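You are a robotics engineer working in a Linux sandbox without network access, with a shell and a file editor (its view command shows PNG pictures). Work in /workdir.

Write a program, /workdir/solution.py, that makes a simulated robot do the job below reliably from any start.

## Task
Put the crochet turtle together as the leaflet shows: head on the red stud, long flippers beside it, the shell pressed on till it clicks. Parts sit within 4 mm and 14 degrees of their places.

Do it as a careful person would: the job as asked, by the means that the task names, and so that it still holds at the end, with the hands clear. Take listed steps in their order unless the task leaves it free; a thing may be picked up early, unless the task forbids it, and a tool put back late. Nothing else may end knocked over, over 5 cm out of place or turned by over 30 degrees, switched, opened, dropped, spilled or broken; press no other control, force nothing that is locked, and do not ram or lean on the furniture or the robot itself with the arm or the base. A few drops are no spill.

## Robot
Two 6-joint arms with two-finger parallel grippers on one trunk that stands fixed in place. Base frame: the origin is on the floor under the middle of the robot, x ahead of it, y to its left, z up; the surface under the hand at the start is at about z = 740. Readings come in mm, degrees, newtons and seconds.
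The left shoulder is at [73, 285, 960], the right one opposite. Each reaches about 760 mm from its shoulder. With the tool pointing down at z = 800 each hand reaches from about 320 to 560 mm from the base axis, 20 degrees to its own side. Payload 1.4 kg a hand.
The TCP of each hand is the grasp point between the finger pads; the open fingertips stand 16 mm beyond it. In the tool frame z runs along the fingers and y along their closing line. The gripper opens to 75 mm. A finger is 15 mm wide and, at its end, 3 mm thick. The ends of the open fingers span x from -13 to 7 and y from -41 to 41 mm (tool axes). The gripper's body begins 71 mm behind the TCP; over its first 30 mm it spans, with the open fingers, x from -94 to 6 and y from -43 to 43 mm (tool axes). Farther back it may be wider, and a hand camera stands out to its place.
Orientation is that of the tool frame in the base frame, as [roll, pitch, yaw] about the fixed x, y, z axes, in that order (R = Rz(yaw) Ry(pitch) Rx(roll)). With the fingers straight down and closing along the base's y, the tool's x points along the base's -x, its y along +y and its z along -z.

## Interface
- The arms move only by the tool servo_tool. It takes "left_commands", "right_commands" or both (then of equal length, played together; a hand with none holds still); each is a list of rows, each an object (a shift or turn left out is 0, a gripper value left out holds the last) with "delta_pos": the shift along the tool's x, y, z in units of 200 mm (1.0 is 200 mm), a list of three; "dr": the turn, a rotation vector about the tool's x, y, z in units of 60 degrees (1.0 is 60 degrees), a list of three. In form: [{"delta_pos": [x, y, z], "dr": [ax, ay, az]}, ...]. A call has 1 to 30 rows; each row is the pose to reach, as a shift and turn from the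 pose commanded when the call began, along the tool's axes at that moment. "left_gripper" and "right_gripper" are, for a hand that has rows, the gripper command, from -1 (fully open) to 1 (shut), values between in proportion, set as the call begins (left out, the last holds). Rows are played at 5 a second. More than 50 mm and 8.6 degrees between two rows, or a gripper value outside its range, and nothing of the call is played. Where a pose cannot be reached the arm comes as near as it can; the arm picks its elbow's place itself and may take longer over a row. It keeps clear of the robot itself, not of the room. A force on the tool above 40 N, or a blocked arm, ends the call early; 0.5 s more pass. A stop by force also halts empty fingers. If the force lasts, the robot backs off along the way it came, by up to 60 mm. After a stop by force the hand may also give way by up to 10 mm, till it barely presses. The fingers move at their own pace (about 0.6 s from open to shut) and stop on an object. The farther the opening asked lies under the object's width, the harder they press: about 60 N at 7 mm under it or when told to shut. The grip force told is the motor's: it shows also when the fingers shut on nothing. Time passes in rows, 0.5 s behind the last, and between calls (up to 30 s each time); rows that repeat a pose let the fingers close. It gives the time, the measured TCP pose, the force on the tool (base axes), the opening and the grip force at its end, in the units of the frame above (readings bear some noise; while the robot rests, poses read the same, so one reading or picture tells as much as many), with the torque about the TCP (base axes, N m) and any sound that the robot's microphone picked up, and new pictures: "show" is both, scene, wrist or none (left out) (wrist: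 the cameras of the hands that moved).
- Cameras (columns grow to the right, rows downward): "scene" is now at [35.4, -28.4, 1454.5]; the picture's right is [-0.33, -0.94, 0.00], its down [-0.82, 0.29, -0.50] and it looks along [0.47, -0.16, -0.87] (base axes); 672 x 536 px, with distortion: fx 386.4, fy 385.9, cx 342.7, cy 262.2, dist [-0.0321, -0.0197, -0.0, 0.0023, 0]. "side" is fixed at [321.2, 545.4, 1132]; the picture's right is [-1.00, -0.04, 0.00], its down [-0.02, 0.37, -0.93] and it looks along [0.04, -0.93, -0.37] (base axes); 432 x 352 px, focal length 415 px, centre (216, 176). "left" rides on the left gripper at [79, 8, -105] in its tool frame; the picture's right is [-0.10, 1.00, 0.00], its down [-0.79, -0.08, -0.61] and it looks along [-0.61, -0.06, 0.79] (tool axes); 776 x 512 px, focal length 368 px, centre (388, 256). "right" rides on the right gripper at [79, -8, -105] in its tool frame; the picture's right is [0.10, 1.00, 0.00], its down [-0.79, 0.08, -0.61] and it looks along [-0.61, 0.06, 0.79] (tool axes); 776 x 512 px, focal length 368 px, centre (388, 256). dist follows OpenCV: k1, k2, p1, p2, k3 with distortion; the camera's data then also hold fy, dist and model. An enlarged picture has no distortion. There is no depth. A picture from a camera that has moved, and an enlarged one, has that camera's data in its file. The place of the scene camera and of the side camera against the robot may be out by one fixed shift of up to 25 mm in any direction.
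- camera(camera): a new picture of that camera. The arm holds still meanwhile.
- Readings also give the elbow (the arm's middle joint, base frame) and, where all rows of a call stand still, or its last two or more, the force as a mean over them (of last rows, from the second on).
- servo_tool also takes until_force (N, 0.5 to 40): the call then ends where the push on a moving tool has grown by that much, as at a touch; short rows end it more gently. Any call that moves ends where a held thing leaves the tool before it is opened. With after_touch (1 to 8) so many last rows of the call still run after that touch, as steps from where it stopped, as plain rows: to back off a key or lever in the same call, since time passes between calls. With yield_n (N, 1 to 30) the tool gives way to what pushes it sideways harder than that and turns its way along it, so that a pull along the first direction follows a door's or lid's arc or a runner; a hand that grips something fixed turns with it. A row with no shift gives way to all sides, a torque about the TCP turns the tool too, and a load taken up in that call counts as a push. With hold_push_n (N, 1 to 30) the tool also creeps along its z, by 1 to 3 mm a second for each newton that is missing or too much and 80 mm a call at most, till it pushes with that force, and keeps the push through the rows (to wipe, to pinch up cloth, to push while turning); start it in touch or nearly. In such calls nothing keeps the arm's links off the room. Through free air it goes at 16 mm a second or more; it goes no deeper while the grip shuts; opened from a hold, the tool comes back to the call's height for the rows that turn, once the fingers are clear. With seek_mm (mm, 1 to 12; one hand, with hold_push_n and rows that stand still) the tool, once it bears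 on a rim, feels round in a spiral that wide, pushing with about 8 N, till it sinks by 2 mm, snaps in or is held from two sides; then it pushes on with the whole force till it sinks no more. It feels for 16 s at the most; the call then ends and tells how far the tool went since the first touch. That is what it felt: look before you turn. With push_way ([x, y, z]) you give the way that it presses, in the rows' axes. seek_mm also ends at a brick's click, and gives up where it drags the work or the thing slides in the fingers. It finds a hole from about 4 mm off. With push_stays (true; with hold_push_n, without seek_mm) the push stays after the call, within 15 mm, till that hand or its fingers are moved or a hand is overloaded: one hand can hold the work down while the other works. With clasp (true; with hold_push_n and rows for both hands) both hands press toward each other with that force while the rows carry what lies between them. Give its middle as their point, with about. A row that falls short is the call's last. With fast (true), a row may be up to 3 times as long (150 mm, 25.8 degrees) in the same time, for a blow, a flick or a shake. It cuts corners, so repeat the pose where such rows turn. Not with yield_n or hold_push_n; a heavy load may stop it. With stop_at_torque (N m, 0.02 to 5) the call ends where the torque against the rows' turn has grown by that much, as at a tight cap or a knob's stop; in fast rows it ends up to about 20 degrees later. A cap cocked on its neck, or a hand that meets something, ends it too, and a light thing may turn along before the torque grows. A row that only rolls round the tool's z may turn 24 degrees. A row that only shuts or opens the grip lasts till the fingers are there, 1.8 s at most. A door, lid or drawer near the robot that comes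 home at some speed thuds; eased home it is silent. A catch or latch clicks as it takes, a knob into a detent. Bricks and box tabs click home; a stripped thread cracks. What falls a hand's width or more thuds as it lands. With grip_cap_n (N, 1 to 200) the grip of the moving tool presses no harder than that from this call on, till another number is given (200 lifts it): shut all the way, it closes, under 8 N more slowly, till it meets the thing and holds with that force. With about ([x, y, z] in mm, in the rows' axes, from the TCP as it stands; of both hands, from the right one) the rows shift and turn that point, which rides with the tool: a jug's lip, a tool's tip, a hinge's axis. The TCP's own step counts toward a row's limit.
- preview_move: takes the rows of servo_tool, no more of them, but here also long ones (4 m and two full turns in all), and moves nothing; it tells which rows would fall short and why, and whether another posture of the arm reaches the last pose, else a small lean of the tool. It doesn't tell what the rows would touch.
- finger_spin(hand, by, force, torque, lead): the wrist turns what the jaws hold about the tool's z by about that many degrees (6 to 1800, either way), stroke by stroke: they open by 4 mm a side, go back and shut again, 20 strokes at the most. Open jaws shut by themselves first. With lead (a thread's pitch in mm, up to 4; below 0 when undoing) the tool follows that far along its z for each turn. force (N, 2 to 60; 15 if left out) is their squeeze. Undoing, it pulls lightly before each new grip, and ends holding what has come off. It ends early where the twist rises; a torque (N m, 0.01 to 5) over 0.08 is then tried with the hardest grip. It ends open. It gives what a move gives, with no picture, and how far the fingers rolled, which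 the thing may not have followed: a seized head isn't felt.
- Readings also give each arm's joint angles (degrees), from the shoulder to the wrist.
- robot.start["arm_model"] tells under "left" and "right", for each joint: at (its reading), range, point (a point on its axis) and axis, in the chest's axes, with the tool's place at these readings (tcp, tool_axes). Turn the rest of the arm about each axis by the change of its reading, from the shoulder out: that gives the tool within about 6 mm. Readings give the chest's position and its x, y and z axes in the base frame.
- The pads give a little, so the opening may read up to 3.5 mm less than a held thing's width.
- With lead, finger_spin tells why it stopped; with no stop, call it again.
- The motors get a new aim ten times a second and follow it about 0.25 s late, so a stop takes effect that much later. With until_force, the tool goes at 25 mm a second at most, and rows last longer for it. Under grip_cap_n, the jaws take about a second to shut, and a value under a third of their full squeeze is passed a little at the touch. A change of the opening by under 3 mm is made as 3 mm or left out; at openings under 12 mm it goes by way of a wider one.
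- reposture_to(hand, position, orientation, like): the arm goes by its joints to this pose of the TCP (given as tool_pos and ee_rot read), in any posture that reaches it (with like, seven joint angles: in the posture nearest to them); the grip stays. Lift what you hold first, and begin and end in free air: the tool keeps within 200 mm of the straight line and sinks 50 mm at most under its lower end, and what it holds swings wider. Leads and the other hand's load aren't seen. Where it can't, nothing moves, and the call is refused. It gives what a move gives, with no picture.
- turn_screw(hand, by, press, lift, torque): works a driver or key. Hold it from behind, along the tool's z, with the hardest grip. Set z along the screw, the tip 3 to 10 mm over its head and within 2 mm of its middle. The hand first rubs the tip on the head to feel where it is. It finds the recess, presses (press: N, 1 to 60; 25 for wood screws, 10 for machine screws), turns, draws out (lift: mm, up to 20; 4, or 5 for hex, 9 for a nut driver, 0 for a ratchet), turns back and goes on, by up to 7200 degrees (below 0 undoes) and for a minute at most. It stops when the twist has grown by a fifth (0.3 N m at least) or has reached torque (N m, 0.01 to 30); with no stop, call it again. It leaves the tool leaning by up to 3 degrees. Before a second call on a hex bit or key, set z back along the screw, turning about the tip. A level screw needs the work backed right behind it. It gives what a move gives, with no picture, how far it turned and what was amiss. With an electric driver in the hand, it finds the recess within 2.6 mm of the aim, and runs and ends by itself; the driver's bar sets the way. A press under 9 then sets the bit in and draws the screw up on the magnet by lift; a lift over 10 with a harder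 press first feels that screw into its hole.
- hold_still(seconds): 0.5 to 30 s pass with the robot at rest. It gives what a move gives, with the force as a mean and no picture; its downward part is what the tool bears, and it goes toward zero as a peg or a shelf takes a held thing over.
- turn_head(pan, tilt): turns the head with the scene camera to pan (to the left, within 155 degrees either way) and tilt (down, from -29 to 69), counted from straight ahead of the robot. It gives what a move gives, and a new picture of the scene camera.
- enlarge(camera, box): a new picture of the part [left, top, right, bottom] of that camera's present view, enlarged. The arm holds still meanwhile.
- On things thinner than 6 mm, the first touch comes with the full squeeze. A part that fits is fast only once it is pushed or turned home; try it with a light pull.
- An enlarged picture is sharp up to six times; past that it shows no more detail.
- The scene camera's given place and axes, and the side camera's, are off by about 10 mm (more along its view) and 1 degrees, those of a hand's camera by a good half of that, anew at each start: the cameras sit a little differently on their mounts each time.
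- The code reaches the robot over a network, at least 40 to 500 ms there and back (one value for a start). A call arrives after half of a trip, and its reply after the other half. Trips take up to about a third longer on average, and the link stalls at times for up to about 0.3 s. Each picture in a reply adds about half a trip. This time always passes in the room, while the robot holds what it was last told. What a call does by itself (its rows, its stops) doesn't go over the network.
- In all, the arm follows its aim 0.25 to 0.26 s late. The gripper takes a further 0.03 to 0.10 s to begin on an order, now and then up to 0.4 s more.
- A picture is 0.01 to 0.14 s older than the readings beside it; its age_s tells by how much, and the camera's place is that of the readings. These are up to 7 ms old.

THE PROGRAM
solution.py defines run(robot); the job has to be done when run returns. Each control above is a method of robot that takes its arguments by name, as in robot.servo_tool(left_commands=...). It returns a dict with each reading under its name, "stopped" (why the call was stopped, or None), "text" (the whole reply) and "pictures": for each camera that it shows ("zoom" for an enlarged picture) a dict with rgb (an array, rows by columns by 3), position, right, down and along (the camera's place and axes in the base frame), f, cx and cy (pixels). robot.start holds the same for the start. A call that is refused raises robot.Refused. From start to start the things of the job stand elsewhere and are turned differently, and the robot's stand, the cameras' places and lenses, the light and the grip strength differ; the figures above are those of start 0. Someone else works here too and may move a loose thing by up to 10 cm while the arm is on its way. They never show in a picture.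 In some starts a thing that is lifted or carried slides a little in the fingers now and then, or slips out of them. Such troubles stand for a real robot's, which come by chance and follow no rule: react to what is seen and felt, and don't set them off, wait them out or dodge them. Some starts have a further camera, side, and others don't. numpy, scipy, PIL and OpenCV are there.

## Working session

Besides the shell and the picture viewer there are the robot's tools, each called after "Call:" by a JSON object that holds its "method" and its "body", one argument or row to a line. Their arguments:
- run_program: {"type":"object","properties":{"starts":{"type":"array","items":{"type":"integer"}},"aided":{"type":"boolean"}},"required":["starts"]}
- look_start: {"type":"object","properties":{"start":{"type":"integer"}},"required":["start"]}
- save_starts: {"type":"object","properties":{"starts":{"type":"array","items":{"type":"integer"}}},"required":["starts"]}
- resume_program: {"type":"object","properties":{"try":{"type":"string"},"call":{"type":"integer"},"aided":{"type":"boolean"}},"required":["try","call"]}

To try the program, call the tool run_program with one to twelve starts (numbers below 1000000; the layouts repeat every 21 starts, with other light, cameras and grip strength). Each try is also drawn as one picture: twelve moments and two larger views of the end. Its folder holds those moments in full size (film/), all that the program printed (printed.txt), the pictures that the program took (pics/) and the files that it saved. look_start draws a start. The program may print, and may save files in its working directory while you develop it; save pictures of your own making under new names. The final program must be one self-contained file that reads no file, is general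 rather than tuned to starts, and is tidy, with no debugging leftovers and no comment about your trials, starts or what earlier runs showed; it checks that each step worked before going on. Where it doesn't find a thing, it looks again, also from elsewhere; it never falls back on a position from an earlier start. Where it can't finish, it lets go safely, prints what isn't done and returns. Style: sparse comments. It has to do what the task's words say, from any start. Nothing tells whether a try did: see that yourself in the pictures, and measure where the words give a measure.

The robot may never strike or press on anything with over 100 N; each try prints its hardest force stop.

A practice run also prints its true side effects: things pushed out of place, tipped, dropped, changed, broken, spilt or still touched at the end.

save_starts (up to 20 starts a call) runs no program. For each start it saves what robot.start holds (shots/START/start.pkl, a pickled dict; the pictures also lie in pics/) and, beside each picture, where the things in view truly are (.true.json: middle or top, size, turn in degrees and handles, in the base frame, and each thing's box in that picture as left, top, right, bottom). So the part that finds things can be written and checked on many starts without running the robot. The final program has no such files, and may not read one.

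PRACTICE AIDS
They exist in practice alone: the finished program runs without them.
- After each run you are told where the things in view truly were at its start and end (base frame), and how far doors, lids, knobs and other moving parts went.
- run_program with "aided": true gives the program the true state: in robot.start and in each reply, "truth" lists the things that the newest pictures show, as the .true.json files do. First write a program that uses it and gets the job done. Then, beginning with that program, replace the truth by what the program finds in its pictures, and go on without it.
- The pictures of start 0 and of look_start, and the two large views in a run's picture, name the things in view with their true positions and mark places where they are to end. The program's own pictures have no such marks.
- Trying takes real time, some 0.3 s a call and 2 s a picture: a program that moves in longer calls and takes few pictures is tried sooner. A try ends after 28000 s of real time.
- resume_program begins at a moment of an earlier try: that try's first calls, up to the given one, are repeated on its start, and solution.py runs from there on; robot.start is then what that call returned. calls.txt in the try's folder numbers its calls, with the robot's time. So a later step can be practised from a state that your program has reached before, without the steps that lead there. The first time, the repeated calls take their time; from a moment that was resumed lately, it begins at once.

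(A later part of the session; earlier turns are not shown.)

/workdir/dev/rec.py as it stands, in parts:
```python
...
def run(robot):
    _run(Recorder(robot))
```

Call:
{"method": "run_program", "body": {
  "starts": [3],
  "aided": true
}}

```text
start 3: the program ran to its end; ended at 120 s after 88 calls; force stops 0; side effects: none; picture: runs/003_start3/film.png
truly, at the start (base frame, mm): turtle belly middle [421.0, -79.0, 757.0], turned -28.0 degrees; turtle head middle [262.0, -284.0, 758.0], turned 148.0 degrees; turtle tail middle [496.0, 88.0, 748.0], turned -152.0 degrees; long flipper middle [277.0, 176.0, 749.0], turned -143.0 degrees; short flipper middle [391.0, 72.0, 750.0], turned -84.0 degrees; long flipper middle [280.0, -176.0, 749.0], turned -132.0 degrees; short flipper middle [284.0, -37.0, 750.0], turned 25.0 degrees; turtle shell middle [481.0, -351.0, 770.0], turned 179.0 degrees; leaflet middle [678.0, -163.0, 873.0], turned -85.0 degrees
truly, at the end (base frame, mm): turtle belly middle [421.0, -79.0, 757.0], turned -28.0 degrees; turtle head middle [262.0, -284.0, 758.0], turned 148.0 degrees; turtle tail middle [522.0, 3.0, 748.0], turned 166.0 degrees; long flipper middle [277.0, 176.0, 749.0], turned -143.0 degrees; short flipper middle [391.0, 72.0, 750.0], turned -84.0 degrees; long flipper middle [280.0, -176.0, 749.0], turned -132.0 degrees; short flipper middle [284.0, -37.0, 750.0], turned 25.0 degrees; turtle shell middle [481.0, -351.0, 770.0], turned 179.0 degrees; skein middle [365.0, 515.0, 753.0], turned -60.0 degrees; skein middle [445.0, 515.0, 753.0], turned -20.0 degrees
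truly, parts that move: teal kit box right side turns from 90 (shut) to 0 (open) degrees: 0 at the start, 0 to 0 on the way, 0 at the end; teal kit box right back ear turns from 90 (shut) to 0 (open) degrees: 0 at the start, 0 to 0 on the way, 0 at the end; teal kit box right front ear turns from 90 (shut) to 0 (open) degrees: -0 at the start, -0 to -0 on the way, -0 at the end
, -1.4, 0.0, 148.6, 32.9, 90.1, -69.6] None
right [ 255.2 -265.2  830. ] err [-1.   0.3 -0.9] [ 0.3  0.  -0.1] [22.8, -5.6, 0.0, 146.8, 38.8, 89.7, -87.0] None
right [ 280. -176.  830.] err [ 1.1 -0.1  0.5] [-0.2 -0.1  0.4] [19.4, 6.3, 0.0, 134.4, 39.4, 90.2, 89.1] None
right [ 290. -176.  830.] err [ 0.2 -0.8  0.4] [-0.  -0.2 -0.3] [24.2, 15.9, 0.0, 122.4, 41.6, 90.1, 24.5] None
right [ 280. -176.  830.] err [-1.   0.3 -0.7] [-0.1  0.1  0.1] [35.3, 13.7, 0.0, 125.7, 40.8, 89.9, -34.8] None
right [ 259.5 -232.4  810. ] err [1.  1.1 0.4] [-0.2  0.3  0.1] [27.1, 8.2, 0.0, 138.1, 34.0, 90.1, -43.0] None
right [ 273.2 -157.2  830. ] err [-0.6 -0.4  1.3] [ 0.6 -0.5 -0.2] [42.8, 9.3, 0.0, 130.6, 39.3, 89.9, -66.9] None
right [284. -37. 830.] err [-0.3 -0.9 -3.1] [-0.6  0.4  0.5] [42.8, 21.7, 0.0, 115.3, 43.8, 90.1, 112.3] None
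right [294. -37. 830.] err [0.8 0.5 2.1] [ 0.5 -0.3 -0.7] [43.3, 30.9, 0.0, 99.7, 48.9, 89.9, 44.0] None
right [284. -37. 830.] err [-1.4 -0.7 -1.8] [-0.5  0.3  0.2] [52.0, 32.9, 0.0, 97.8, 50.0, 90.1, -18.1] None
right [263.5 -93.4 810. ] err [-1.   1.5 -0.1] [-0.1  0.1  0.4] [49.0, 24.4, 0.0, 115.9, 39.8, 90.0, -21.4] None
right [277.2 -18.2 830. ] err [ 2.1 -0.6  2.5] [ 0.7 -0.5 -0.6] [57.6, 30.5, 0.0, 100.3, 48.4, 90.0, -51.7] None
right [ 474.2 -332.2  870. ] err [1.8 2.8 1.5] [-0.5  0.   0.9] [-9.1, 40.0, 0.0, 75.1, 64.8, 90.5, 60.0] None
right [ 471. -351.  870.] err [-1.  -2.  -2.8] [ 0.1  0.4 -0.7] [-6.7, 45.8, 0.0, 66.3, 68.3, 89.9, -6.1] None
right [ 474.2 -369.8  870. ] err [-0.3  0.5 -0.8] [ 0.1  0.2 -0. ] [-3.8, 38.6, 0.0, 78.2, 63.4, 90.0, -73.7] None
right [ 453.6 -426.2  850. ] err [ 5.5 22.2  7.4] [-0.  -0.   2.4] [-8.5, 36.2, 0.0, 84.9, 58.9, 90.0, -81.0] None
right [ 481. -351.  870.] err [ -3.  -23.3  -7.3] [ 0.1  0.  -2.4] [-4.6, 33.5, 0.0, 88.0, 58.5, 89.9, -112.2] None
right [ 250. -380. 1000.] err [ 0.4 -0.1  0.4] [-0.1 -0.4  0.6] [-18.8, -5.7, 0.0, 105.3, 79.9, 90.0, -19.4] None
left [496.  88. 830.] err [-1.1 -1.   3.8] [-0.4 -0.   0.1] [30.5, 61.8, 0.0, 44.4, 73.7, 89.7, -59.5] None
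left [496.  88. 830.] err [ 5.3 -5.6 11.1] [ -1.1  -2.9 -12.1] [27.5, 75.0, 0.0, 16.2, 85.7, 90.0, -14.5] None
left [496.  88. 830.] err [-15.5   8.2 -21.2] [2.1 4.3 0.2] [21.7, 66.4, 0.0, 41.8, 76.6, 90.4, 51.9] None
left [444.  58. 810.] err [ 7.6 -2.9  4.9] [-0.6 -1.5  0.3] [27.5, 53.5, 0.0, 64.3, 60.6, 90.2, 57.7] None
left [ 200.  330. 1100.] err [ 57.3 -61.4 -67.2] [ 0.2 -0.7  2.6] [3.6, -6.8, 0.0, 98.7, 87.4, 90.2, 26.2] None
```

```bash
cd /workdir && ls runs/003_start3; head -32 runs/003_start3/printed.txt; cat > dev/util.py <<'E'
import pickle, cv2, numpy as np, glob
def load(run):
    p=glob.glob(f'/workdir/runs/{int(run):03d}_*/log.pkl')[0]; out=[]
    with open(p,'rb') as f:
        while True:
            try: out.append(pickle.load(f))
            except EOFError: break
    return out
def pic(o,c=None):
    if c is None: c=list(o['pictures'])[0]
    p=dict(o['pictures'][c]); p['rgb']=cv2.imdecode(p.pop('jpg'),1)[...,::-1].copy(); return p
def sheet(ims,path,cols=4,w=388,labels=None):
    out=[]
    for i,im in enumerate(ims):
        h=int(w*512/776); a=cv2.resize(np.ascontiguousarray(im[...,::-1]),(w,h),interpolation=cv2.INTER_AREA)
        if labels: cv2.putText(a,str(labels[i]),(3,14),0,.5,(0,255,255),1)
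        out.append(a)
    while len(out)%cols: out.append(np.zeros_like(out[0]))
    cv2.imwrite(path,np.vstack([np.hstack(out[i:i+cols]) for i in range(0,len(out),cols)]))
E
python3 -c "
import sys; sys.path.insert(0,'dev')
from util import *
L=load(3)
Z=[(n,pic(o)) for n,name,kw,o in L if name=='enlarge']
sheet([p['rgb'] for n,p in Z[:39]],'v/a.jpg',6,300,[n for n,p in Z])
sheet([p['rgb'] for n,p in Z[39:]],'v/b.jpg',3,600,[n for n,p in Z[39:]])
for n,name,kw,o in L:
    if name=='servo_tool' and abs(o['right_tool_pos'][1]+404)<3: print(o['text'])
"
```

```text
calls.txt
film
film.png
log.pkl
pics
printed.txt
solution.py
left [ 250.  380. 1000.] err [-0.6  0.1 -0.5] [ 0.2 -0.   0.3] [-22.3, -4.9, 0.0, 104.8, 80.0, 90.2, -2.0] None
right [421. -79. 850.] err [-1.   1.3  0.3] [-0.  -0.2 -0.1] [28.9, 47.0, 0.0, 68.1, 64.8, 90.2, 28.9] None
right [361. -79. 830.] err [ 1.8 -1.5 -2.8] [-0.2  0.2  0.2] [32.4, 37.6, 0.0, 90.0, 52.8, 90.1, 32.2] None
right [435.1 -64.9 850. ] err [-0.1 -0.6  4. ] [ 0.4 -0.2 -0.4] [33.1, 53.5, 0.0, 55.3, 70.7, 89.8, -11.4] None
right [421. -59. 850.] err [-1.1 -0.4 -3.4] [-0.4  0.6 -0.2] [38.3, 47.6, 0.0, 67.9, 65.2, 89.9, -51.5] None
right [392.7 -50.7 850. ] err [ 0.3 -0.9  0.3] [ 0.  -0.1  0.2] [42.8, 35.4, 0.0, 87.9, 56.6, 90.1, -92.4] None
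right [ 449.3 -107.3  820. ] err [-1.1  0.9  2.7] [ 0.1 -0.1  0.2] [32.2, 39.8, 0.0, 87.2, 52.8, 90.0, -103.0] None
right [ 421. -149.  820.] err [ 0.2  1.4 -3.2] [-0.1  0.1  0.4] [28.6, 38.5, 0.0, 91.0, 50.7, 90.0, -61.8] None
right [449.3 -50.7 870. ] err [2.3 0.  4.4] [ 0.4 -0.4 -0.4] [33.5, 63.0, 0.0, 32.7, 83.7, 89.8, -11.1] None
right [438.3 -89.  850. ] err [-1.5 -0.2 -4. ] [-0.3  0.6  0.6] [24.5, 46.9, 0.0, 69.4, 64.5, 90.0, 53.9] None
right [427.8 -97.8 850. ] err [-0.4  0.8 -0.3] [-0.  0.  0.] [23.0, 36.5, 0.0, 86.3, 57.3, 90.0, 92.9] None
right [400.5 -22.6 820. ] err [ 0.4 -1.1  3.5] [ 0.1 -0.1 -0. ] [33.4, 40.8, 0.0, 85.3, 53.7, 89.9, 103.5] None
right [311. -79. 810.] err [ 0.8  1.2 -3. ] [-0.1  0.3 -0.6] [45.0, 17.9, 0.0, 126.6, 17.8, 107.4, 42.9] None
right [441. -79. 850.] err [-0.5  0.3  5.1] [-0.  -1.2 -0.1] [27.7, 50.5, 0.0, 60.4, 68.0, 90.6, 27.8] None
right [441. -79. 900.] err [ 0.9  0.1 -0.6] [ 0.2 -0.2  0.3] [27.4, 51.6, 0.0, 48.4, 79.7, 89.9, 27.1] None
right [441. -79. 850.] err [-0.3  0.2  0.6] [-0.2  0.6  0.2] [27.5, 52.9, 0.0, 57.4, 70.3, 89.9, 27.3] None
right [ 262. -284.  830.] err [-1.2 -0.1 -2.8] [-0.1  0.4  0. ] [-6.6, 0.2, 0.0, 141.9, 38.3, 90.1, 63.4] None
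right [ 272. -284.  830.] err [-0.3  0.1  1.2] [ 0.3 -0.4 -0.4] [3.4, 7.0, 0.0, 133.3, 39.3, 89.8, 3.8] None
right [ 262. -284.  830.] err [-0.6 -0.2 -0.7] [-0.1  0.4 -0.1] [14.8, 1.3, 0.0, 140.2, 38.8, 90.1, -55.0] None
right [ 241.5 -340.4  810. ] err [0.4 0.1 0.5] [-0.1 -0.1  0. ] [0.4, -1.4, 0.0, 148.6, 32.9, 90.1, -69.6] None
right [ 255.2 -265.2  830. ] err [-1.   0.3 -0.9] [ 0.3  0.  -0.1] [22.8, -5.6, 0.0, 146.8, 38.8, 89.7, -87.0] None
right [ 280. -176.  830.] err [ 1.1 -0.1  0.5] [-0.2 -0.1  0.4] [19.4, 6.3, 0.0, 134.4, 39.4, 90.2, 89.1] None
right [ 290. -176.  830.] err [ 0.2 -0.8  0.4] [-0.  -0.2 -0.3] [24.2, 15.9, 0.0, 122.4, 41.6, 90.1, 24.5] None
right [ 280. -176.  830.] err [-1.   0.3 -0.7] [-0.1  0.1  0.1] [35.3, 13.7, 0.0, 125.7, 40.8, 89.9, -34.8] None
right [ 259.5 -232.4  810. ] err [1.  1.1 0.4] [-0.2  0.3  0.1] [27.1, 8.2, 0.0, 138.1, 34.0, 90.1, -43.0] None
right [ 273.2 -157.2  830. ] err [-0.6 -0.4  1.3] [ 0.6 -0.5 -0.2] [42.8, 9.3, 0.0, 130.6, 39.3, 89.9, -66.9] None
right [284. -37. 830.] err [-0.3 -0.9 -3.1] [-0.6  0.4  0.5] [42.8, 21.7, 0.0, 115.3, 43.8, 90.1, 112.3] None
right [294. -37. 830.] err [0.8 0.5 2.1] [ 0.5 -0.3 -0.7] [43.3, 30.9, 0.0, 99.7, 48.9, 89.9, 44.0] None
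right [284. -37. 830.] err [-1.4 -0.7 -1.8] [-0.5  0.3  0.2] [52.0, 32.9, 0.0, 97.8, 50.0, 90.1, -18.1] None
right [263.5 -93.4 810. ] err [-1.   1.5 -0.1] [-0.1  0.1  0.4] [49.0, 24.4, 0.0, 115.9, 39.8, 90.0, -21.4] None
right [277.2 -18.2 830. ] err [ 2.1 -0.6  2.5] [ 0.7 -0.5 -0.6] [57.6, 30.5, 0.0, 100.3, 48.4, 90.0, -51.7] None
right [ 474.2 -332.2  870. ] err [1.8 2.8 1.5] [-0.5  0.   0.9] [-9.1, 40.0, 0.0, 75.1, 64.8, 90.5, 60.0] None
time: 98.4
left_tool_pos: [249.8, 380.1, 1000.0]
left_ee_rot: [179.8, 0.1, -159.8]
left_ft_force: [0.0, 0.0, 0.3]
left_mean force: [-0.44, -0.29, -0.46]
left_torque: [0.02, -0.04, 0.03]
left_opening: 75.0
left_finger_force: 0.1
left_joint angles: [-22.3, -4.8, 0.0, 104.6, 80.1, 90.2, -2.1]
left_elbow: [58.1, 299.1, 1222.8]
right_tool_pos: [459.1, -404.0, 857.4]
right_ee_rot: [-180.0, 0.0, -107.6]
right_ft_force: [1.8, 10.7, 2.6]
right_mean force: [2.93, 10.16, 2.25]
right_torque: [-1.77, 0.11, -0.01]
right_opening: 75.0
right_finger_force: 0.0
right_joint angles: [-8.5, 36.2, 0.0, 84.9, 58.9, 90.0, -81.0]
right_elbow: [234.1, -325.8, 1173.0]
right joints allow a turn about the tool's z of: [210.0, -30.0]
chest position: [-0.1, 0.4, 959.9]
chest axes: [[1.0, 0.0, 0.0], [0.0, 1.0, -0.0004], [0.0, 0.0004, 1.0]]
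head pan, tilt: [-10.1, 58.0]
```

View /workdir/v/a.jpg

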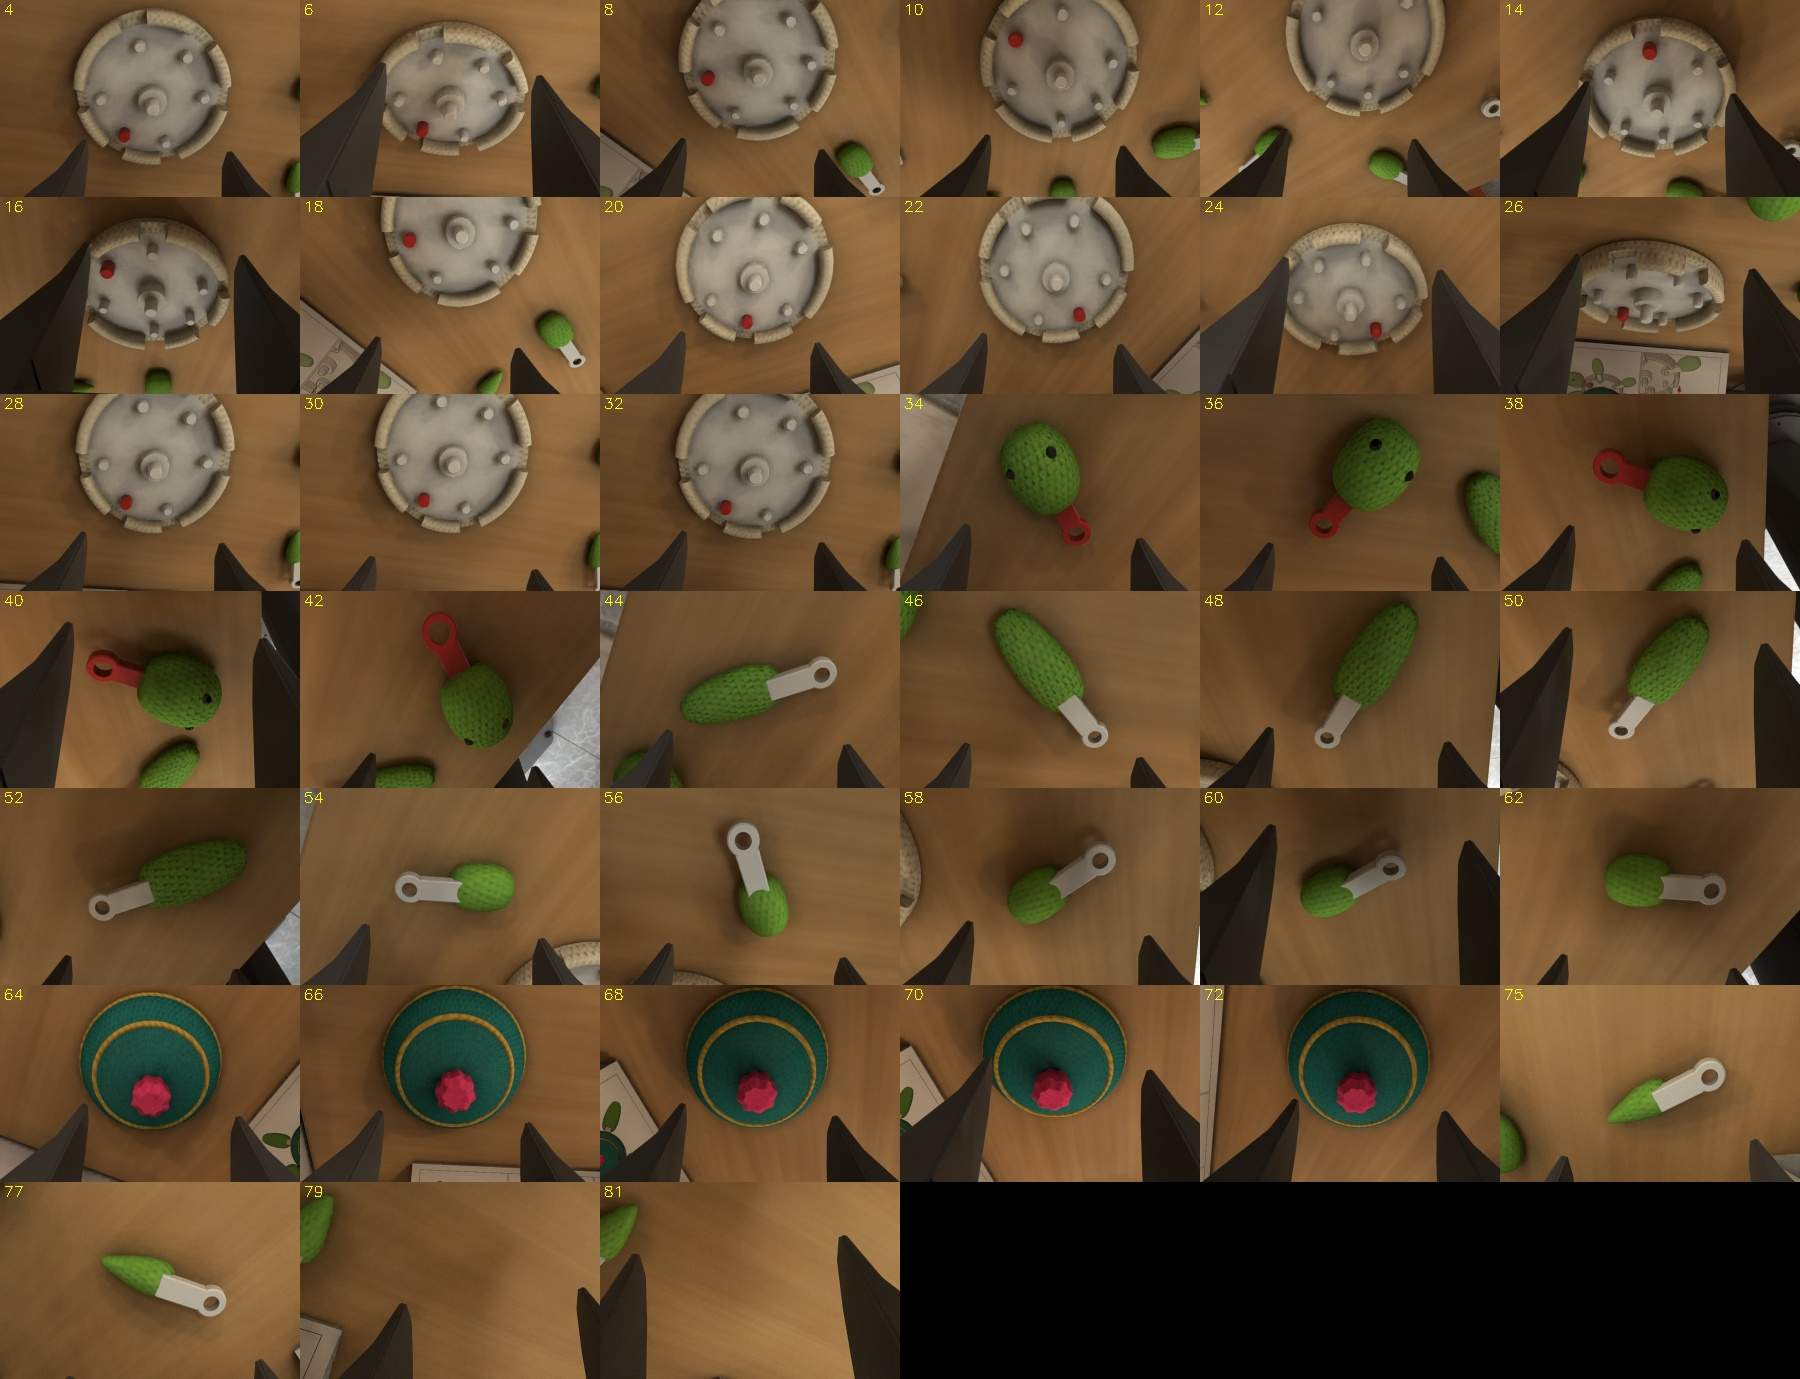

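View /workdir/v/b.jpg

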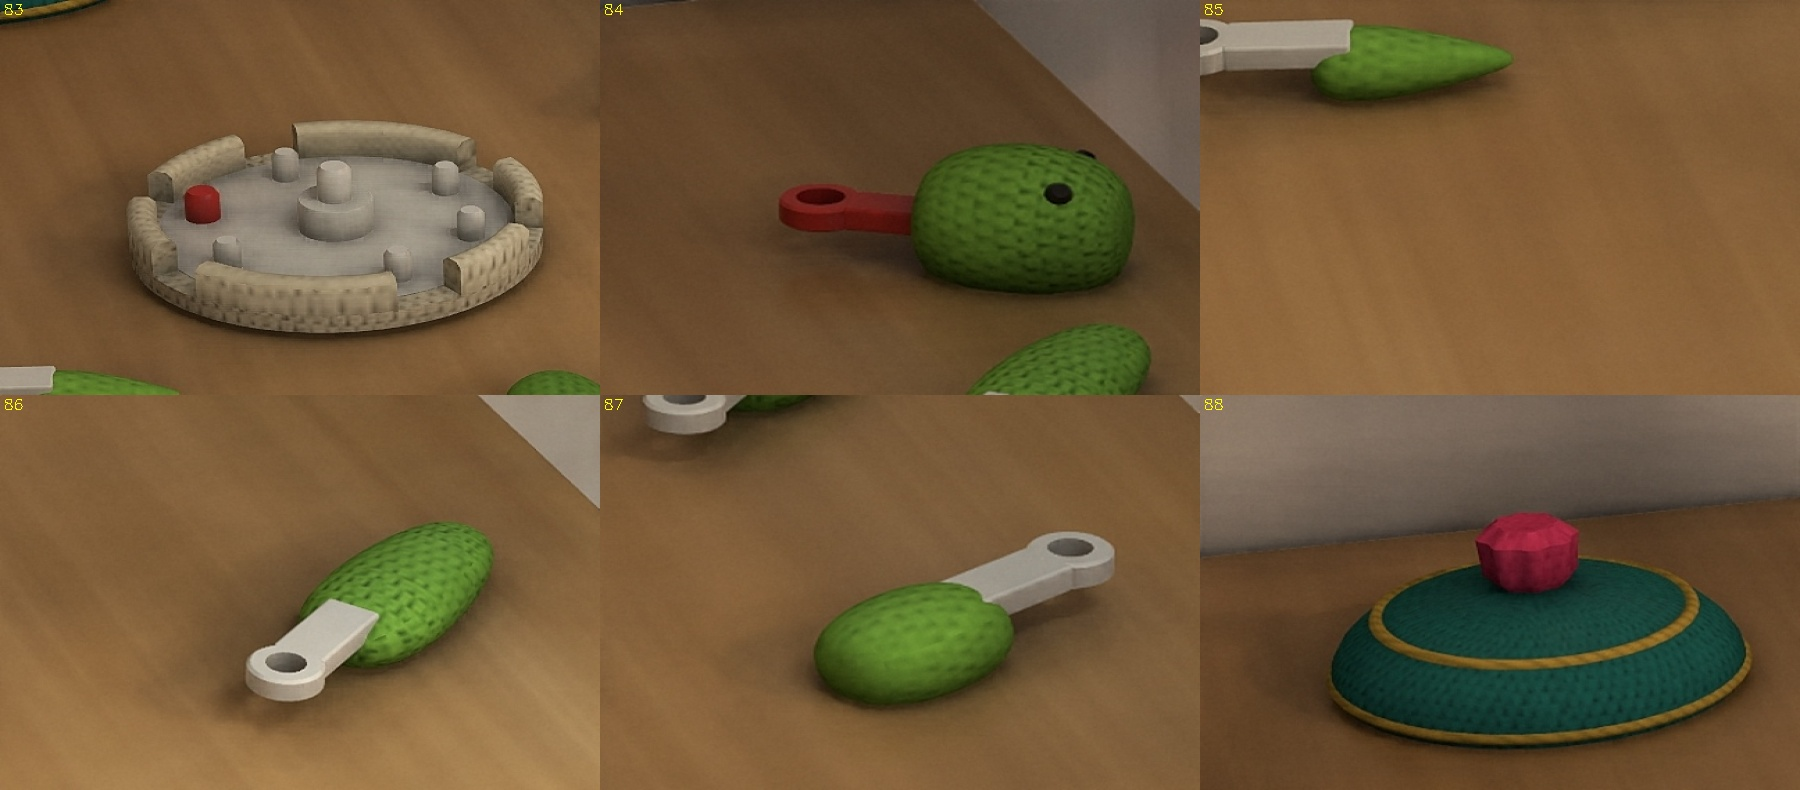

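```bash
cd /workdir && python3 -c "
import sys; sys.path.insert(0,'dev')
from util import *
L=load(3)
P={n:pic(o) for n,name,kw,o in L if name=='enlarge'}
def crop(n,x,y,w=260,k=3): return cv2.resize(np.clip(P[n]['rgb'][y:y+w*2//3,x:x+w,::-1]*1.3,0,255).astype('uint8'),None,fx=k,fy=k,interpolation=cv2.INTER_CUBIC)
print(P[83]['rgb'].shape,P[83]['f'],P[4]['f'],P[44]['f'])
a=np.hstack([crop(83,80,90),crop(44,380,140)]); b=np.hstack([crop(26,220,200),crop(4,400,120)])
cv2.imwrite('v/a.jpg',np.vstack([a,b]))
"
```

```text
(352, 432, 3) 2822.9 675.1 829.7
```

View /workdir/v/a.jpg

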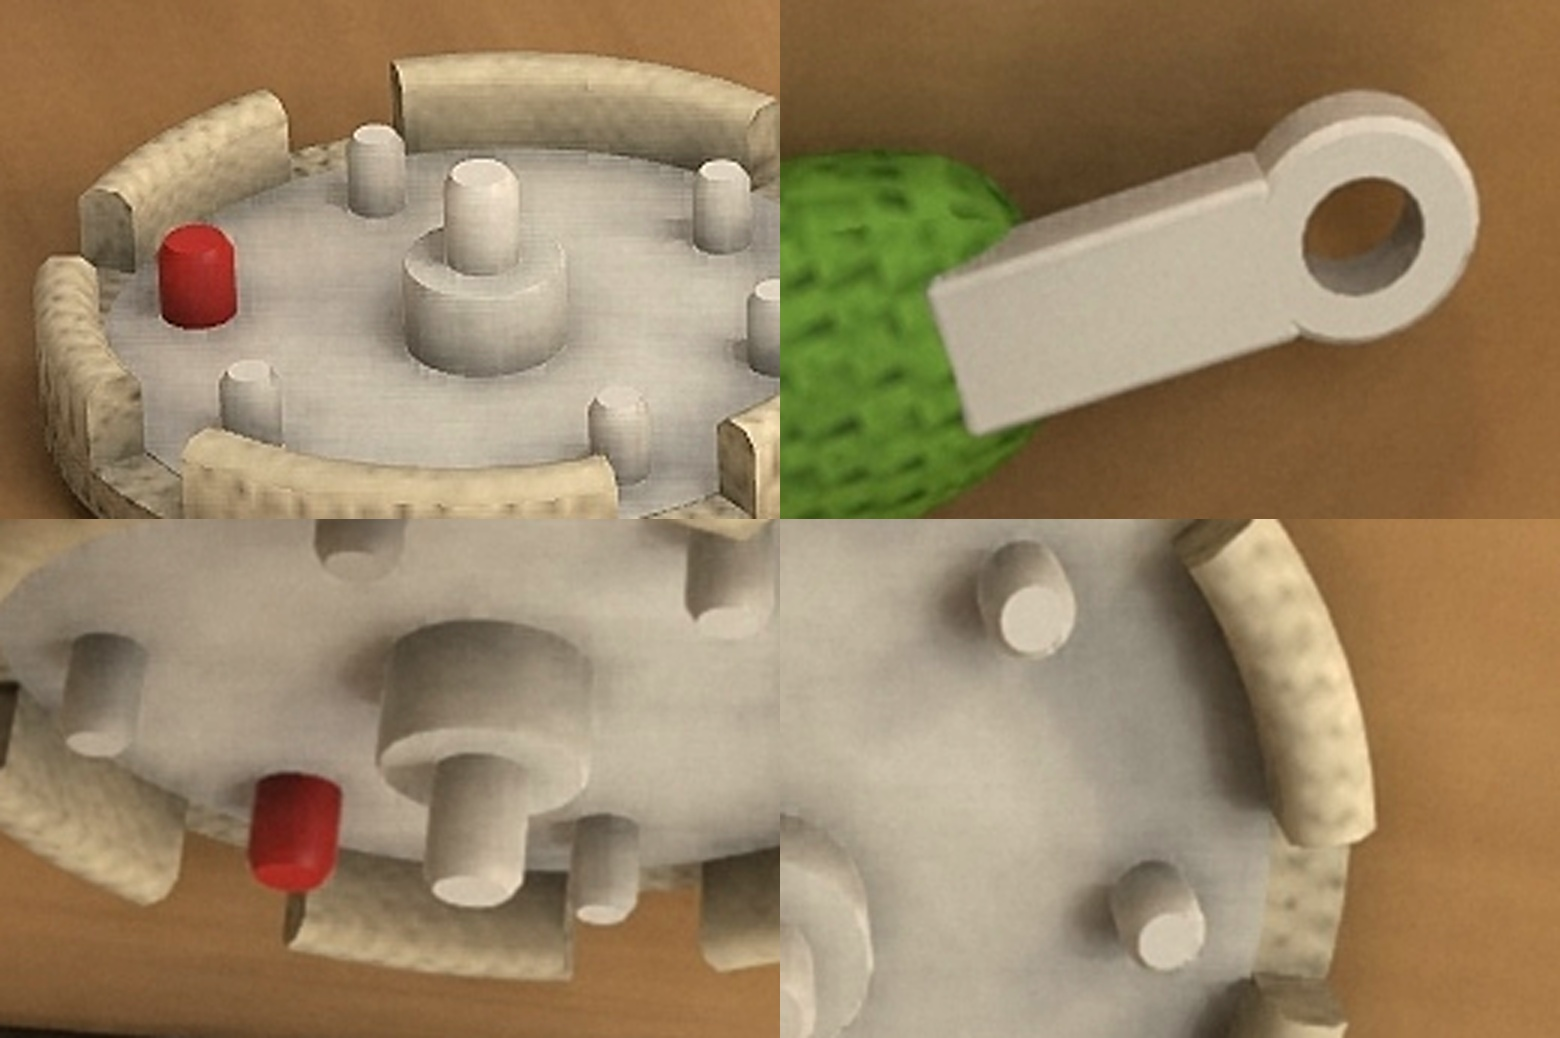

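```bash
cd /workdir && cat > dev/geo.py <<'E'
import numpy as np, cv2
from scipy.spatial import ConvexHull
from scipy.spatial.transform import Rotation

def frame(R=None, p=(0, 0, 0)):
    T = np.eye(4)
    T[:3, :3] = np.eye(3) if R is None else R
    T[:3, 3] = p
    return T
def rot(v): return Rotation.from_rotvec(v, degrees=True).as_matrix()
def rotvec(R): return Rotation.from_matrix(R[:3, :3]).as_rotvec(degrees=True)
def flat(x, y, z, yaw): return frame(rot([0, 0, yaw]), (x, y, z))
def apply(T, P): return np.asarray(P) @ T[:3, :3].T + T[:3, 3]
def yaw_of(T): return np.degrees(np.arctan2(T[1, 0], T[0, 0]))
inv = np.linalg.inv
norm = np.linalg.norm

TINT = dict(wood=(-0.5, -0.42, -0.62), green=(-0.8, 0.35, -1.3), red=(-0.8, -1.7, 0.0), grey=(0.0, -0.1, -0.15),
            white=(0.05, -0.1, -0.15), top=(0.3, -0.1, -0.15), hole=(-0.5, -0.15, -0.2), cream=(0.0, -0.17, -0.38),
            redhole=(-1.1, -1.5, -0.1), teal=(-1.1, 1.0, -0.15), yellow=(-0.4, -0.4, -1.4), pink=(-0.6, -1.7, 0.7))
NAMES = list(TINT)
COL = np.array(list(TINT.values()))

def lathe(profile, x=0, y=0, n=20, arc=None):
    a = np.radians(np.linspace(*arc, n) if arc else np.arange(n) * 360 / n)
    return np.concatenate([np.c_[x + r * np.cos(a), y + r * np.sin(a), np.full(n, z)] for r, z in profile])
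def disc(r, z, x=0, y=0, n=20): return lathe([(r, z - 0.3), (r, z + 0.03)], x, y, n)
def box(x0, x1, w, z0, z1): return np.array([(x, y, z) for x in (x0, x1) for y in (-w, w) for z in (z0, z1)], float)

class Model:
    def __init__(s, pieces):
        s.mat = np.array([NAMES.index(m) for m, _ in pieces])
        s.verts = [v for _, v in pieces]
        s.planes = [np.unique(ConvexHull(v).equations.round(6), axis=0) for v in s.verts]
        s.all = np.concatenate(s.verts)
        s.off = np.cumsum([0] + [len(v) for v in s.verts])

class View:
    def __init__(s, pic):
        s.rgb = pic['rgb']; s.f = pic['f']; s.c = np.array([pic['cx'], pic['cy']]) - 0.5
        s.T = frame(Rotation.from_matrix(np.c_[pic['right'], pic['down'], pic['along']]).as_matrix(), pic['position'])
        g = np.log(cv2.GaussianBlur(s.rgb.astype(np.float32), (0, 0), 1.0) + 4)
        s.feat = np.dstack([np.log(np.exp(g).mean(2)), g[..., 1] - g[..., 0], g[..., 2] - g[..., 1]])
    def px(s, P): return P[..., :2] / P[..., 2:] * s.f + s.c
    def ray(s, uv): return np.concatenate([(uv - s.c) / s.f, np.ones_like(uv[..., :1])], -1)
    def at(s, uv, img=None):
        uv = uv.astype(np.float32)
        return cv2.remap(s.feat if img is None else img, uv[..., 0], uv[..., 1], cv2.INTER_LINEAR, borderMode=cv2.BORDER_REPLICATE)

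def cast(view, things, uv):
    depth, mat = np.full(len(uv), 1e9), np.zeros(len(uv), int)
    rays = view.ray(uv)
    for model, T in things:
        eye = inv(T)[:3, 3]
        for v, A, m in zip(model.verts, model.planes, model.mat):
            q = view.px(apply(T, v))
            i = np.flatnonzero(((uv >= q.min(0)) & (uv <= q.max(0))).all(1))
            if len(i):
                slope = rays[i] @ T[:3, :3] @ A[:, :3].T
                t = -(A[:, :3] @ eye + A[:, 3]) / (slope + 1e-12)
                near, far = np.where(slope < 0, t, 0).max(1), np.where(slope >= 0, t, 1e9).min(1)
                hit = (near < far) & (near < depth[i])
                depth[i[hit]], mat[i[hit]] = near[hit], m
    return depth, mat

def outline(view, model, T, others=(), step=1.3):
    out = []
    for k, (v, m) in enumerate(zip(model.verts, model.mat)):
        P = apply(T, v); q = view.px(P)
        h = cv2.convexHull(q.astype(np.float32), returnPoints=False)[:, 0]
        g = np.roll(h, -1); e = q[g] - q[h]; ln = norm(e, axis=1); run = np.r_[0, np.cumsum(ln)]
        s = np.linspace(0, run[-1], int(run[-1] * P[:, 2].mean() / view.f / step) + 4, endpoint=False) + 0.01
        i = np.searchsorted(run, s) - 1; t = ((s - run[i]) / ln[i])[:, None]
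        out.append(np.c_[v[h[i]] * (1 - t) + v[g[i]] * t, e[i, 1] / ln[i], -e[i, 0] / ln[i], np.full(len(s), m),
                         h[i] + model.off[k], g[i] + model.off[k], t])
    out = np.concatenate(out)
    P = apply(T, out[:, :3]); q = view.px(P); n = out[:, 3:5]; own = out[:, 5].astype(int)
    nudge = n * 0.45 * view.f / P[:, 2:]
    _, mat = cast(view, [(model, T), *others], np.r_[q - nudge, q + nudge])
    depth = _[len(q):]
    inner, outer = mat[:len(q)], mat[len(q):]
    w = COL[inner] - COL[outer]
    ok = (inner == own) & (norm(w, axis=1) > 0.1) & (depth > P[:, 2] - 1.0) & ((q > 4) & (q < np.array(view.rgb.shape[1::-1]) - 5)).all(1)
    return out[ok], w[ok], outer[ok]

def match(view, out, w, T, reach):
    P = apply(T, out[:, :3]); q = view.px(P); n = out[:, 3:5]
    scale = view.f / P[:, 2].mean()
    pitch = max(0.5, reach * scale / 24); k = int(reach * scale / pitch) + 3
    s = np.arange(-k, k + 1) * pitch
    line = q[:, None] + n[:, None] * s[:, None]
    side = n[:, None, ::-1] * [1, -1] * 0.35 * scale
    prof = (view.at(line) + view.at(line + side) + view.at(line - side)) / 3
    chroma = norm(w[:, 1:], axis=1) > 0.15
    w = w * np.where(chroma[:, None], [0.15, 1, 1], [1, 0.3, 0.3]); size = norm(w, axis=1); w = w / size[:, None]
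    p = np.einsum('nsc,nc->ns', prof, w)
    d = p[:, :-4] + p[:, 1:-3] - p[:, 3:-1] - p[:, 4:]
    s = s[2:-2]
    j = np.argmax(d[:, 1:-1] * (1 - 0.4 * (s[1:-1] / s[-1]) ** 2), 1) + 1; i = np.arange(len(j))
    a, b, c = d[i, j - 1], d[i, j], d[i, j + 1]
    peak = (b >= a) & (b >= c)
    at = s[j] + pitch * np.clip(0.5 * (a - c) / np.minimum(a - 2 * b + c, -1e-6), -0.5, 0.5)
    return q + n * at[:, None], peak * np.clip(b / size * 3 - 0.2, 0, 1)

def jac(view, T, X, n):
    P = apply(T, X)
    g = np.c_[n, -(n * P[:, :2]).sum(1) / P[:, 2]] * view.f / P[:, 2:] @ T[:3, :3]
    return np.c_[g, np.radians(np.cross(X, g))], g

def fit(view, model, T, reaches=(5, 3, 2, 1.2, 0.8), slack=(20, 20, 20, 5, 5, 20), others=()):
    T0 = T
    for reach in reaches:
        out, w, _ = outline(view, model, T, others)
        goal, conf = match(view, out, w, T, reach)
        X, n = out[:, :3], out[:, 3:5]
        for it in range(6):
            P = apply(T, X); mm = P[:, 2].mean() / view.f
            r = ((goal - view.px(P)) * n).sum(1) * mm
            J = jac(view, T, X, n)[0] * mm
            sig = reach * max(0.15, 0.6 ** (it + 1))
            wt = conf / (1 + (r / sig) ** 2) ** 2 / sig ** 2 / 6
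            D = inv(T) @ T0; back = np.r_[D[:3, 3], rotvec(D)]; prior = 1 / np.array(slack, float) ** 2
            x = np.linalg.solve(J.T @ (J * wt[:, None]) + np.diag(prior), J.T @ (wt * r) + prior * back)
            T = T @ frame(rot(x[3:]), x[:3])
    return T, float(np.mean(conf * (abs(r) < 0.4)))

def draw(view, model, T, others=(), img=None, k=2, reach=0.8):
    if img is None: img = cv2.resize(view.rgb, None, fx=k, fy=k, interpolation=cv2.INTER_CUBIC)
    out, w, _ = outline(view, model, T, others); goal, conf = match(view, out, w, T, reach)
    q = view.px(apply(T, out[:, :3])); r = norm(goal - q, axis=1) * T[2, 3] / view.f
    for p, c, e in zip(q, conf, r):
        cv2.circle(img, tuple(((p + .5) * k - .5).round().astype(int)), 1, (0, 255, 255) if c > .3 and e < .4 else (255, 0, 255), -1)
    return img
E
cat > dev/shapes.py <<'E'
from geo import *
BELLY=dict(zf=11,rf=52,rs=38,a1=52,a2=128,zs=22,st=2.8,sr=4,rr=5,zr=22,ch=2,zb=23,rb=10.5,pr=5,pt=3.6,ri=52.3,zrim=22,zsh=19.5,rti=54.5,rto=58,n0=9,n1=8.5,n2=8.5,n3=8.5,zo=4,rbot=56)
def belly(p):
    A=[0,p['a1'],p['a2'],180,360-p['a2'],360-p['a1'],360]; N=[p[k] for k in('n0','n1','n2','n3','n2','n1','n0')]
    out=[('cream',lathe([(p['rbot'],0),(60,p['zo']),(60,p['zf']-.05)],n=48)),('grey',disc(p['rf'],p['zf'],n=48))]
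    for i in range(6):
        x,y=p['rs']*np.cos(np.radians(A[i])),p['rs']*np.sin(np.radians(A[i]))
        r=p['sr'] if i else p['rr']; z=p['zs'] if i else p['zr']; t=r-p['sr']+p['st']
        out.append(('white' if i else 'red',lathe([(r,p['zf']),(r,z-p['ch']),(t,z)],x,y)))
        if i: out.append(('top',disc(t,z,x,y)))
        e=np.linspace(A[i]+N[i],A[i+1]-N[i+1],5)
        for a,b in zip(e,e[1:]):
            out.append(('cream',lathe([(p['ri'],p['zf']),(p['ri'],p['zsh']),(p['rti'],p['zrim']),(p['rto'],p['zrim']),(60,p['zsh']),(60,p['zf']-.1)],n=3,arc=(a,b))))
    out+=[('white',lathe([(p['rb'],p['zf']),(p['rb'],p['zb'])])),('white',lathe([(p['pr'],p['zb']),(p['pr'],33),(p['pt'],35)])),('top',disc(p['pt'],35))]
    return out
def body(p):
    u=-np.cos(np.linspace(0.06,np.pi-0.06,21))[:,None]; a=np.radians(np.arange(0,360,18))
    g=(1-abs(u)**p['p'])**(1/p['q'])*(1+p['k']*u+p['k2']*u*u)
    sp=lambda v:np.sign(v)*abs(v)**p['e']
    x=(p['x0']+p['x1'])/2+u*(p['x1']-p['x0'])/2+0*a
    return np.stack([x,p['b']*g*sp(np.cos(a)),np.maximum(p['zc']+p['c']*g*sp(np.sin(a)),0)],-1).reshape(-1,3)
def limb(p,red=False):
    z0,z1=p['z0'],p['z1']; m='red' if red else 'white'
    out=[('green',body(p)),(m,lathe([(p['ro'],z0),(p['ro'],z1)],n=28)),(m,box(p['rh']+1,p['xe'],p['w'],z0,z1)),('redhole' if red else 'hole',disc(p['rh'],z1+.05))]
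    if not red: out+=[('top',disc(p['ro']+.01,z1,n=28)),('top',box(p['rh']+1,p['xe']+.01,p['w']+.01,z1-.3,z1+.03))]
    return out
b0=dict(z0=11,z1=17,ro=8.5,rh=4.4,w=6.2,xe=33,x0=28,p=2.3,q=2.3,k=0,k2=0,e=1)
LIMBS=dict(long=dict(b0,x1=89.5,b=16,c=10,zc=9),short=dict(b0,x1=63.5,b=15,c=10,zc=10),tail=dict(b0,x1=65.5,b=8.5,c=7,zc=8.5,k=-.6),head=dict(b0,ro=10,rh=5.5,x0=26,x1=73,b=21,c=20,zc=16))
SHELL=dict(r0=59.5,z0=3,t0=1.5,r1=46,z1=24,t1=1.5,ra=57,za=12,rb=52,zb=19,rc=30,zc=34,zd=39,k0=9,k1=14,zk=53,k2=9,zk0=39,k3=12.5,zk3=44)
def shell(p):
    out=[('teal',lathe([(p['r0'],0),(p['r0'],p['z0']),(p['ra'],p['za']),(p['rb'],p['zb']),(p['r1']-.5,p['z1']-.5),(p['rc'],p['zc']),(9,p['zd'])],n=48)),
         ('pink',lathe([(p['k0'],p['zk0']),(p['k3'],p['zk3']),(p['k1'],p['zk']),(p['k2'],60)]))]
    for r,z,t in[(p['r0'],p['z0'],p['t0']),(p['r1'],p['z1'],p['t1'])]:
        for a in range(0,360,20):
            out.append(('yellow',lathe([(r+t*np.cos(b),z+t*np.sin(b)) for b in np.radians(np.arange(0,360,45))],n=3,arc=(a,a+20))))
    return out
E
cat > dev/fitshape.py <<'E'
import sys; sys.path.insert(0,'/workdir/dev')
from util import *
from shapes import *
import json, time
L=load(3)
P={n:pic(o) for n,name,kw,o in L if name=='enlarge'}
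def mid(c,yaw,p):
    d=(p['x1']-p['ro'])/2; return flat(c[0]-d*np.cos(np.radians(yaw)),c[1]-d*np.sin(np.radians(yaw)),740,yaw)
S=dict(belly=(belly,BELLY,list(range(4,33,2))+[83],flat(421,-79,740,-28),['zf']),
 head=(lambda p:limb(p,True),LIMBS['head'],[34,36,38,40,42,84],mid((262,-284),148,LIMBS['head']),['z0','x1','xe']),
 long=(limb,LIMBS['long'],[44,46,48,50,52,86],mid((280,-176),-132,LIMBS['long']),['z0','x1']),
 short=(limb,LIMBS['short'],[54,56,58,60,62,87],mid((284,-37),25,LIMBS['short']),['z0','x1']),
 tail=(limb,LIMBS['tail'],[75,77,85],mid((496,88),-152,LIMBS['tail']),['z0','x1']),
 shell=(shell,SHELL,[64,66,68,70,72,88],flat(481,-351,740,0),['r0']))
name=sys.argv[1]; build,p,ids,W,fixed=S[name]; p=dict(p); fixed=[] if name=='belly' else fixed
V=[View(P[i]) for i in ids]; M=Model(build(p)); Ts=[]
for i,v in zip(ids,V):
    w=W
    if i==86: w=mid((277,176),-143,p)
    if i==85: w=mid((522,3),166,p)
    T=inv(v.T)@w; best=None
    for dx,dy in [(0,0),(10,0),(-10,0),(0,10),(0,-10),(10,10),(-10,10),(10,-10),(-10,-10)]:
        t,_=fit(v,M,frame(None,(dx,dy,0))@T,(14,10,6),(50,50,3,.5,.5,2))
        t,sc=fit(v,M,t,(4,2,1.2),(20,20,20,2,2,3))
        if best is None or sc>best[1]: best=t,sc
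        if sc>.55: break
    Ts.append(best[0])
keys=[k for k in p if k not in fixed]; p0=dict(p)
for it,reach in enumerate([2.5,2,2,1.5,1.5,1.2,1.2,1,1,.8,.8,.8,.8,.8]):
    M=Model(build(p)); dV=[(np.concatenate([v for _,v in build({**p,k:p[k]+1e-3})])-M.all)/1e-3 for k in keys]; dV=np.stack(dV,-1)
    nk=len(keys); H=np.zeros((nk+6*len(V),)*2); g=np.zeros(len(H)); sc=[]
    for j,v in enumerate(V):
        T=Ts[j]; out,w,_=outline(v,M,T,step=.8); goal,conf=match(v,out,w,T,reach); X,n=out[:,:3],out[:,3:5]
        Pc=apply(T,X); mm=Pc[:,2].mean()/v.f; r=((goal-v.px(Pc))*n).sum(1)*mm
        Jp,G=jac(v,T,X,n); t=out[:,8][:,None,None]
        Js=np.einsum('nc,nck->nk',G,dV[out[:,6].astype(int)]*(1-t)+dV[out[:,7].astype(int)]*t)
        J=np.zeros((len(r),len(H))); J[:,:nk]=Js*mm; J[:,nk+6*j:nk+6*j+6]=Jp*mm
        sig=reach*.35; wt=conf/(1+(r/sig)**2)/.3**2
        H+=J.T@(J*wt[:,None]); g+=J.T@(wt*r); sc.append(np.mean(conf*(abs(r)<.4)))
        up=T[:3,:3].T@v.T[2,:3]; a=nk+6*j
        H[a:a+6,a:a+6]+=np.diag([.01,.01,.01,1,1,.1]); g[a+3:a+5]+=np.degrees([-up[1],up[0]])
    pr=np.array([30 if k in('k','k2','e') else 3 if k in 'pq' else .5 for k in keys])
    H[:nk,:nk]+=np.diag(pr*2); g[:nk]+=pr*np.array([p0[k]-p[k] for k in keys])
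    x=np.linalg.solve(H,g)
    for k,d in zip(keys,x): p[k]+=d
    for j in range(len(V)): d=x[nk+6*j:nk+6*j+6]; Ts[j]=Ts[j]@frame(rot(d[3:]),d[:3])
print(name,{k:round(float(v),2) for k,v in p.items()},np.round(sc,2))
M=Model(build(p)); print('size',np.ptp(M.all,axis=0).round(1))
json.dump(p,open(f'/workdir/dev/{name}.json','w'))
for i,v,T in zip(ids,V,Ts):
    E=v.T@T; print(i,(E[:3,3]-W[:3,3]).round(1),rotvec(E@inv(W)).round(1))
pickle.dump((ids,Ts),open(f'/workdir/dev/{name}.pkl','wb'))
sel=[0,1,5,6,11,15] if name=='belly' else range(len(V))
sheet([draw(V[j],M,Ts[j]) for j in sel],f'/workdir/v/{name}.jpg',3,660)
E
time python3 dev/fitshape.py belly
```

```text
belly {'zf': 10.18, 'rf': 51.97, 'rs': 39.96, 'a1': 53.99, 'a2': 129.99, 'zs': 21.11, 'st': 2.85, 'sr': 4.06, 'rr': 4.81, 'zr': 21.11, 'ch': 2.6, 'zb': 23.0, 'rb': 10.5, 'pr': 5.29, 'pt': 3.84, 'ri': 51.85, 'zrim': 22.08, 'zsh': 20.09, 'rti': 54.26, 'rto': 58.08, 'n0': 9.33, 'n1': 9.31, 'n2': 9.41, 'n3': 9.39, 'zo': 2.77, 'rbot': 55.7} [0.67 0.66 0.7  0.68 0.68 0.65 0.67 0.64 0.71 0.7  0.67 0.71 0.68 0.7
 0.68 0.7 ]
size [120. 120.  35.]
4 [-2.3  1.1  1.8] [-0.3  0.9 -3.6]
6 [-3.2 -0.6  1. ] [-0.5  0.9 -3.5]
8 [-7.2  0.6  2.2] [-0.2  0.7 -3.3]
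10 [-7.  -3.9  2.5] [ 0.   0.4 -3.3]
12 [-5.4 -9.   0.7] [ 0.3  0.8 -3.4]
14 [-1.2 -6.2  1.2] [ 0.   0.6 -3.4]
16 [-0.9 -5.7  1. ] [-0.1  0.4 -3.7]
18 [-8.   1.6  2.9] [-0.2  0.5 -3.4]
20 [1.3 2.2 1.7] [-0.4  1.1 -3.6]
22 [ 4.4 -0.4  0.5] [-0.2  1.2 -3.6]
24 [-0.  -0.5  1.4] [-0.3  1.2 -3.5]
26 [-1.4 -1.9 -1.2] [ 1.1  0.7 -3.2]
28 [-2.1  2.5  1.8] [-0.3  0.8 -3.6]
30 [-2.9  1.6  2.2] [-0.4  0.9 -3.6]
32 [-2.3  2.3  2.2] [-0.4  0.8 -3.6]
83 [-2.6 30.1 11.5] [0.2 0.6 0. ]
real	0m35.009s
user	1m5.984s
sys	0m1.241s
```

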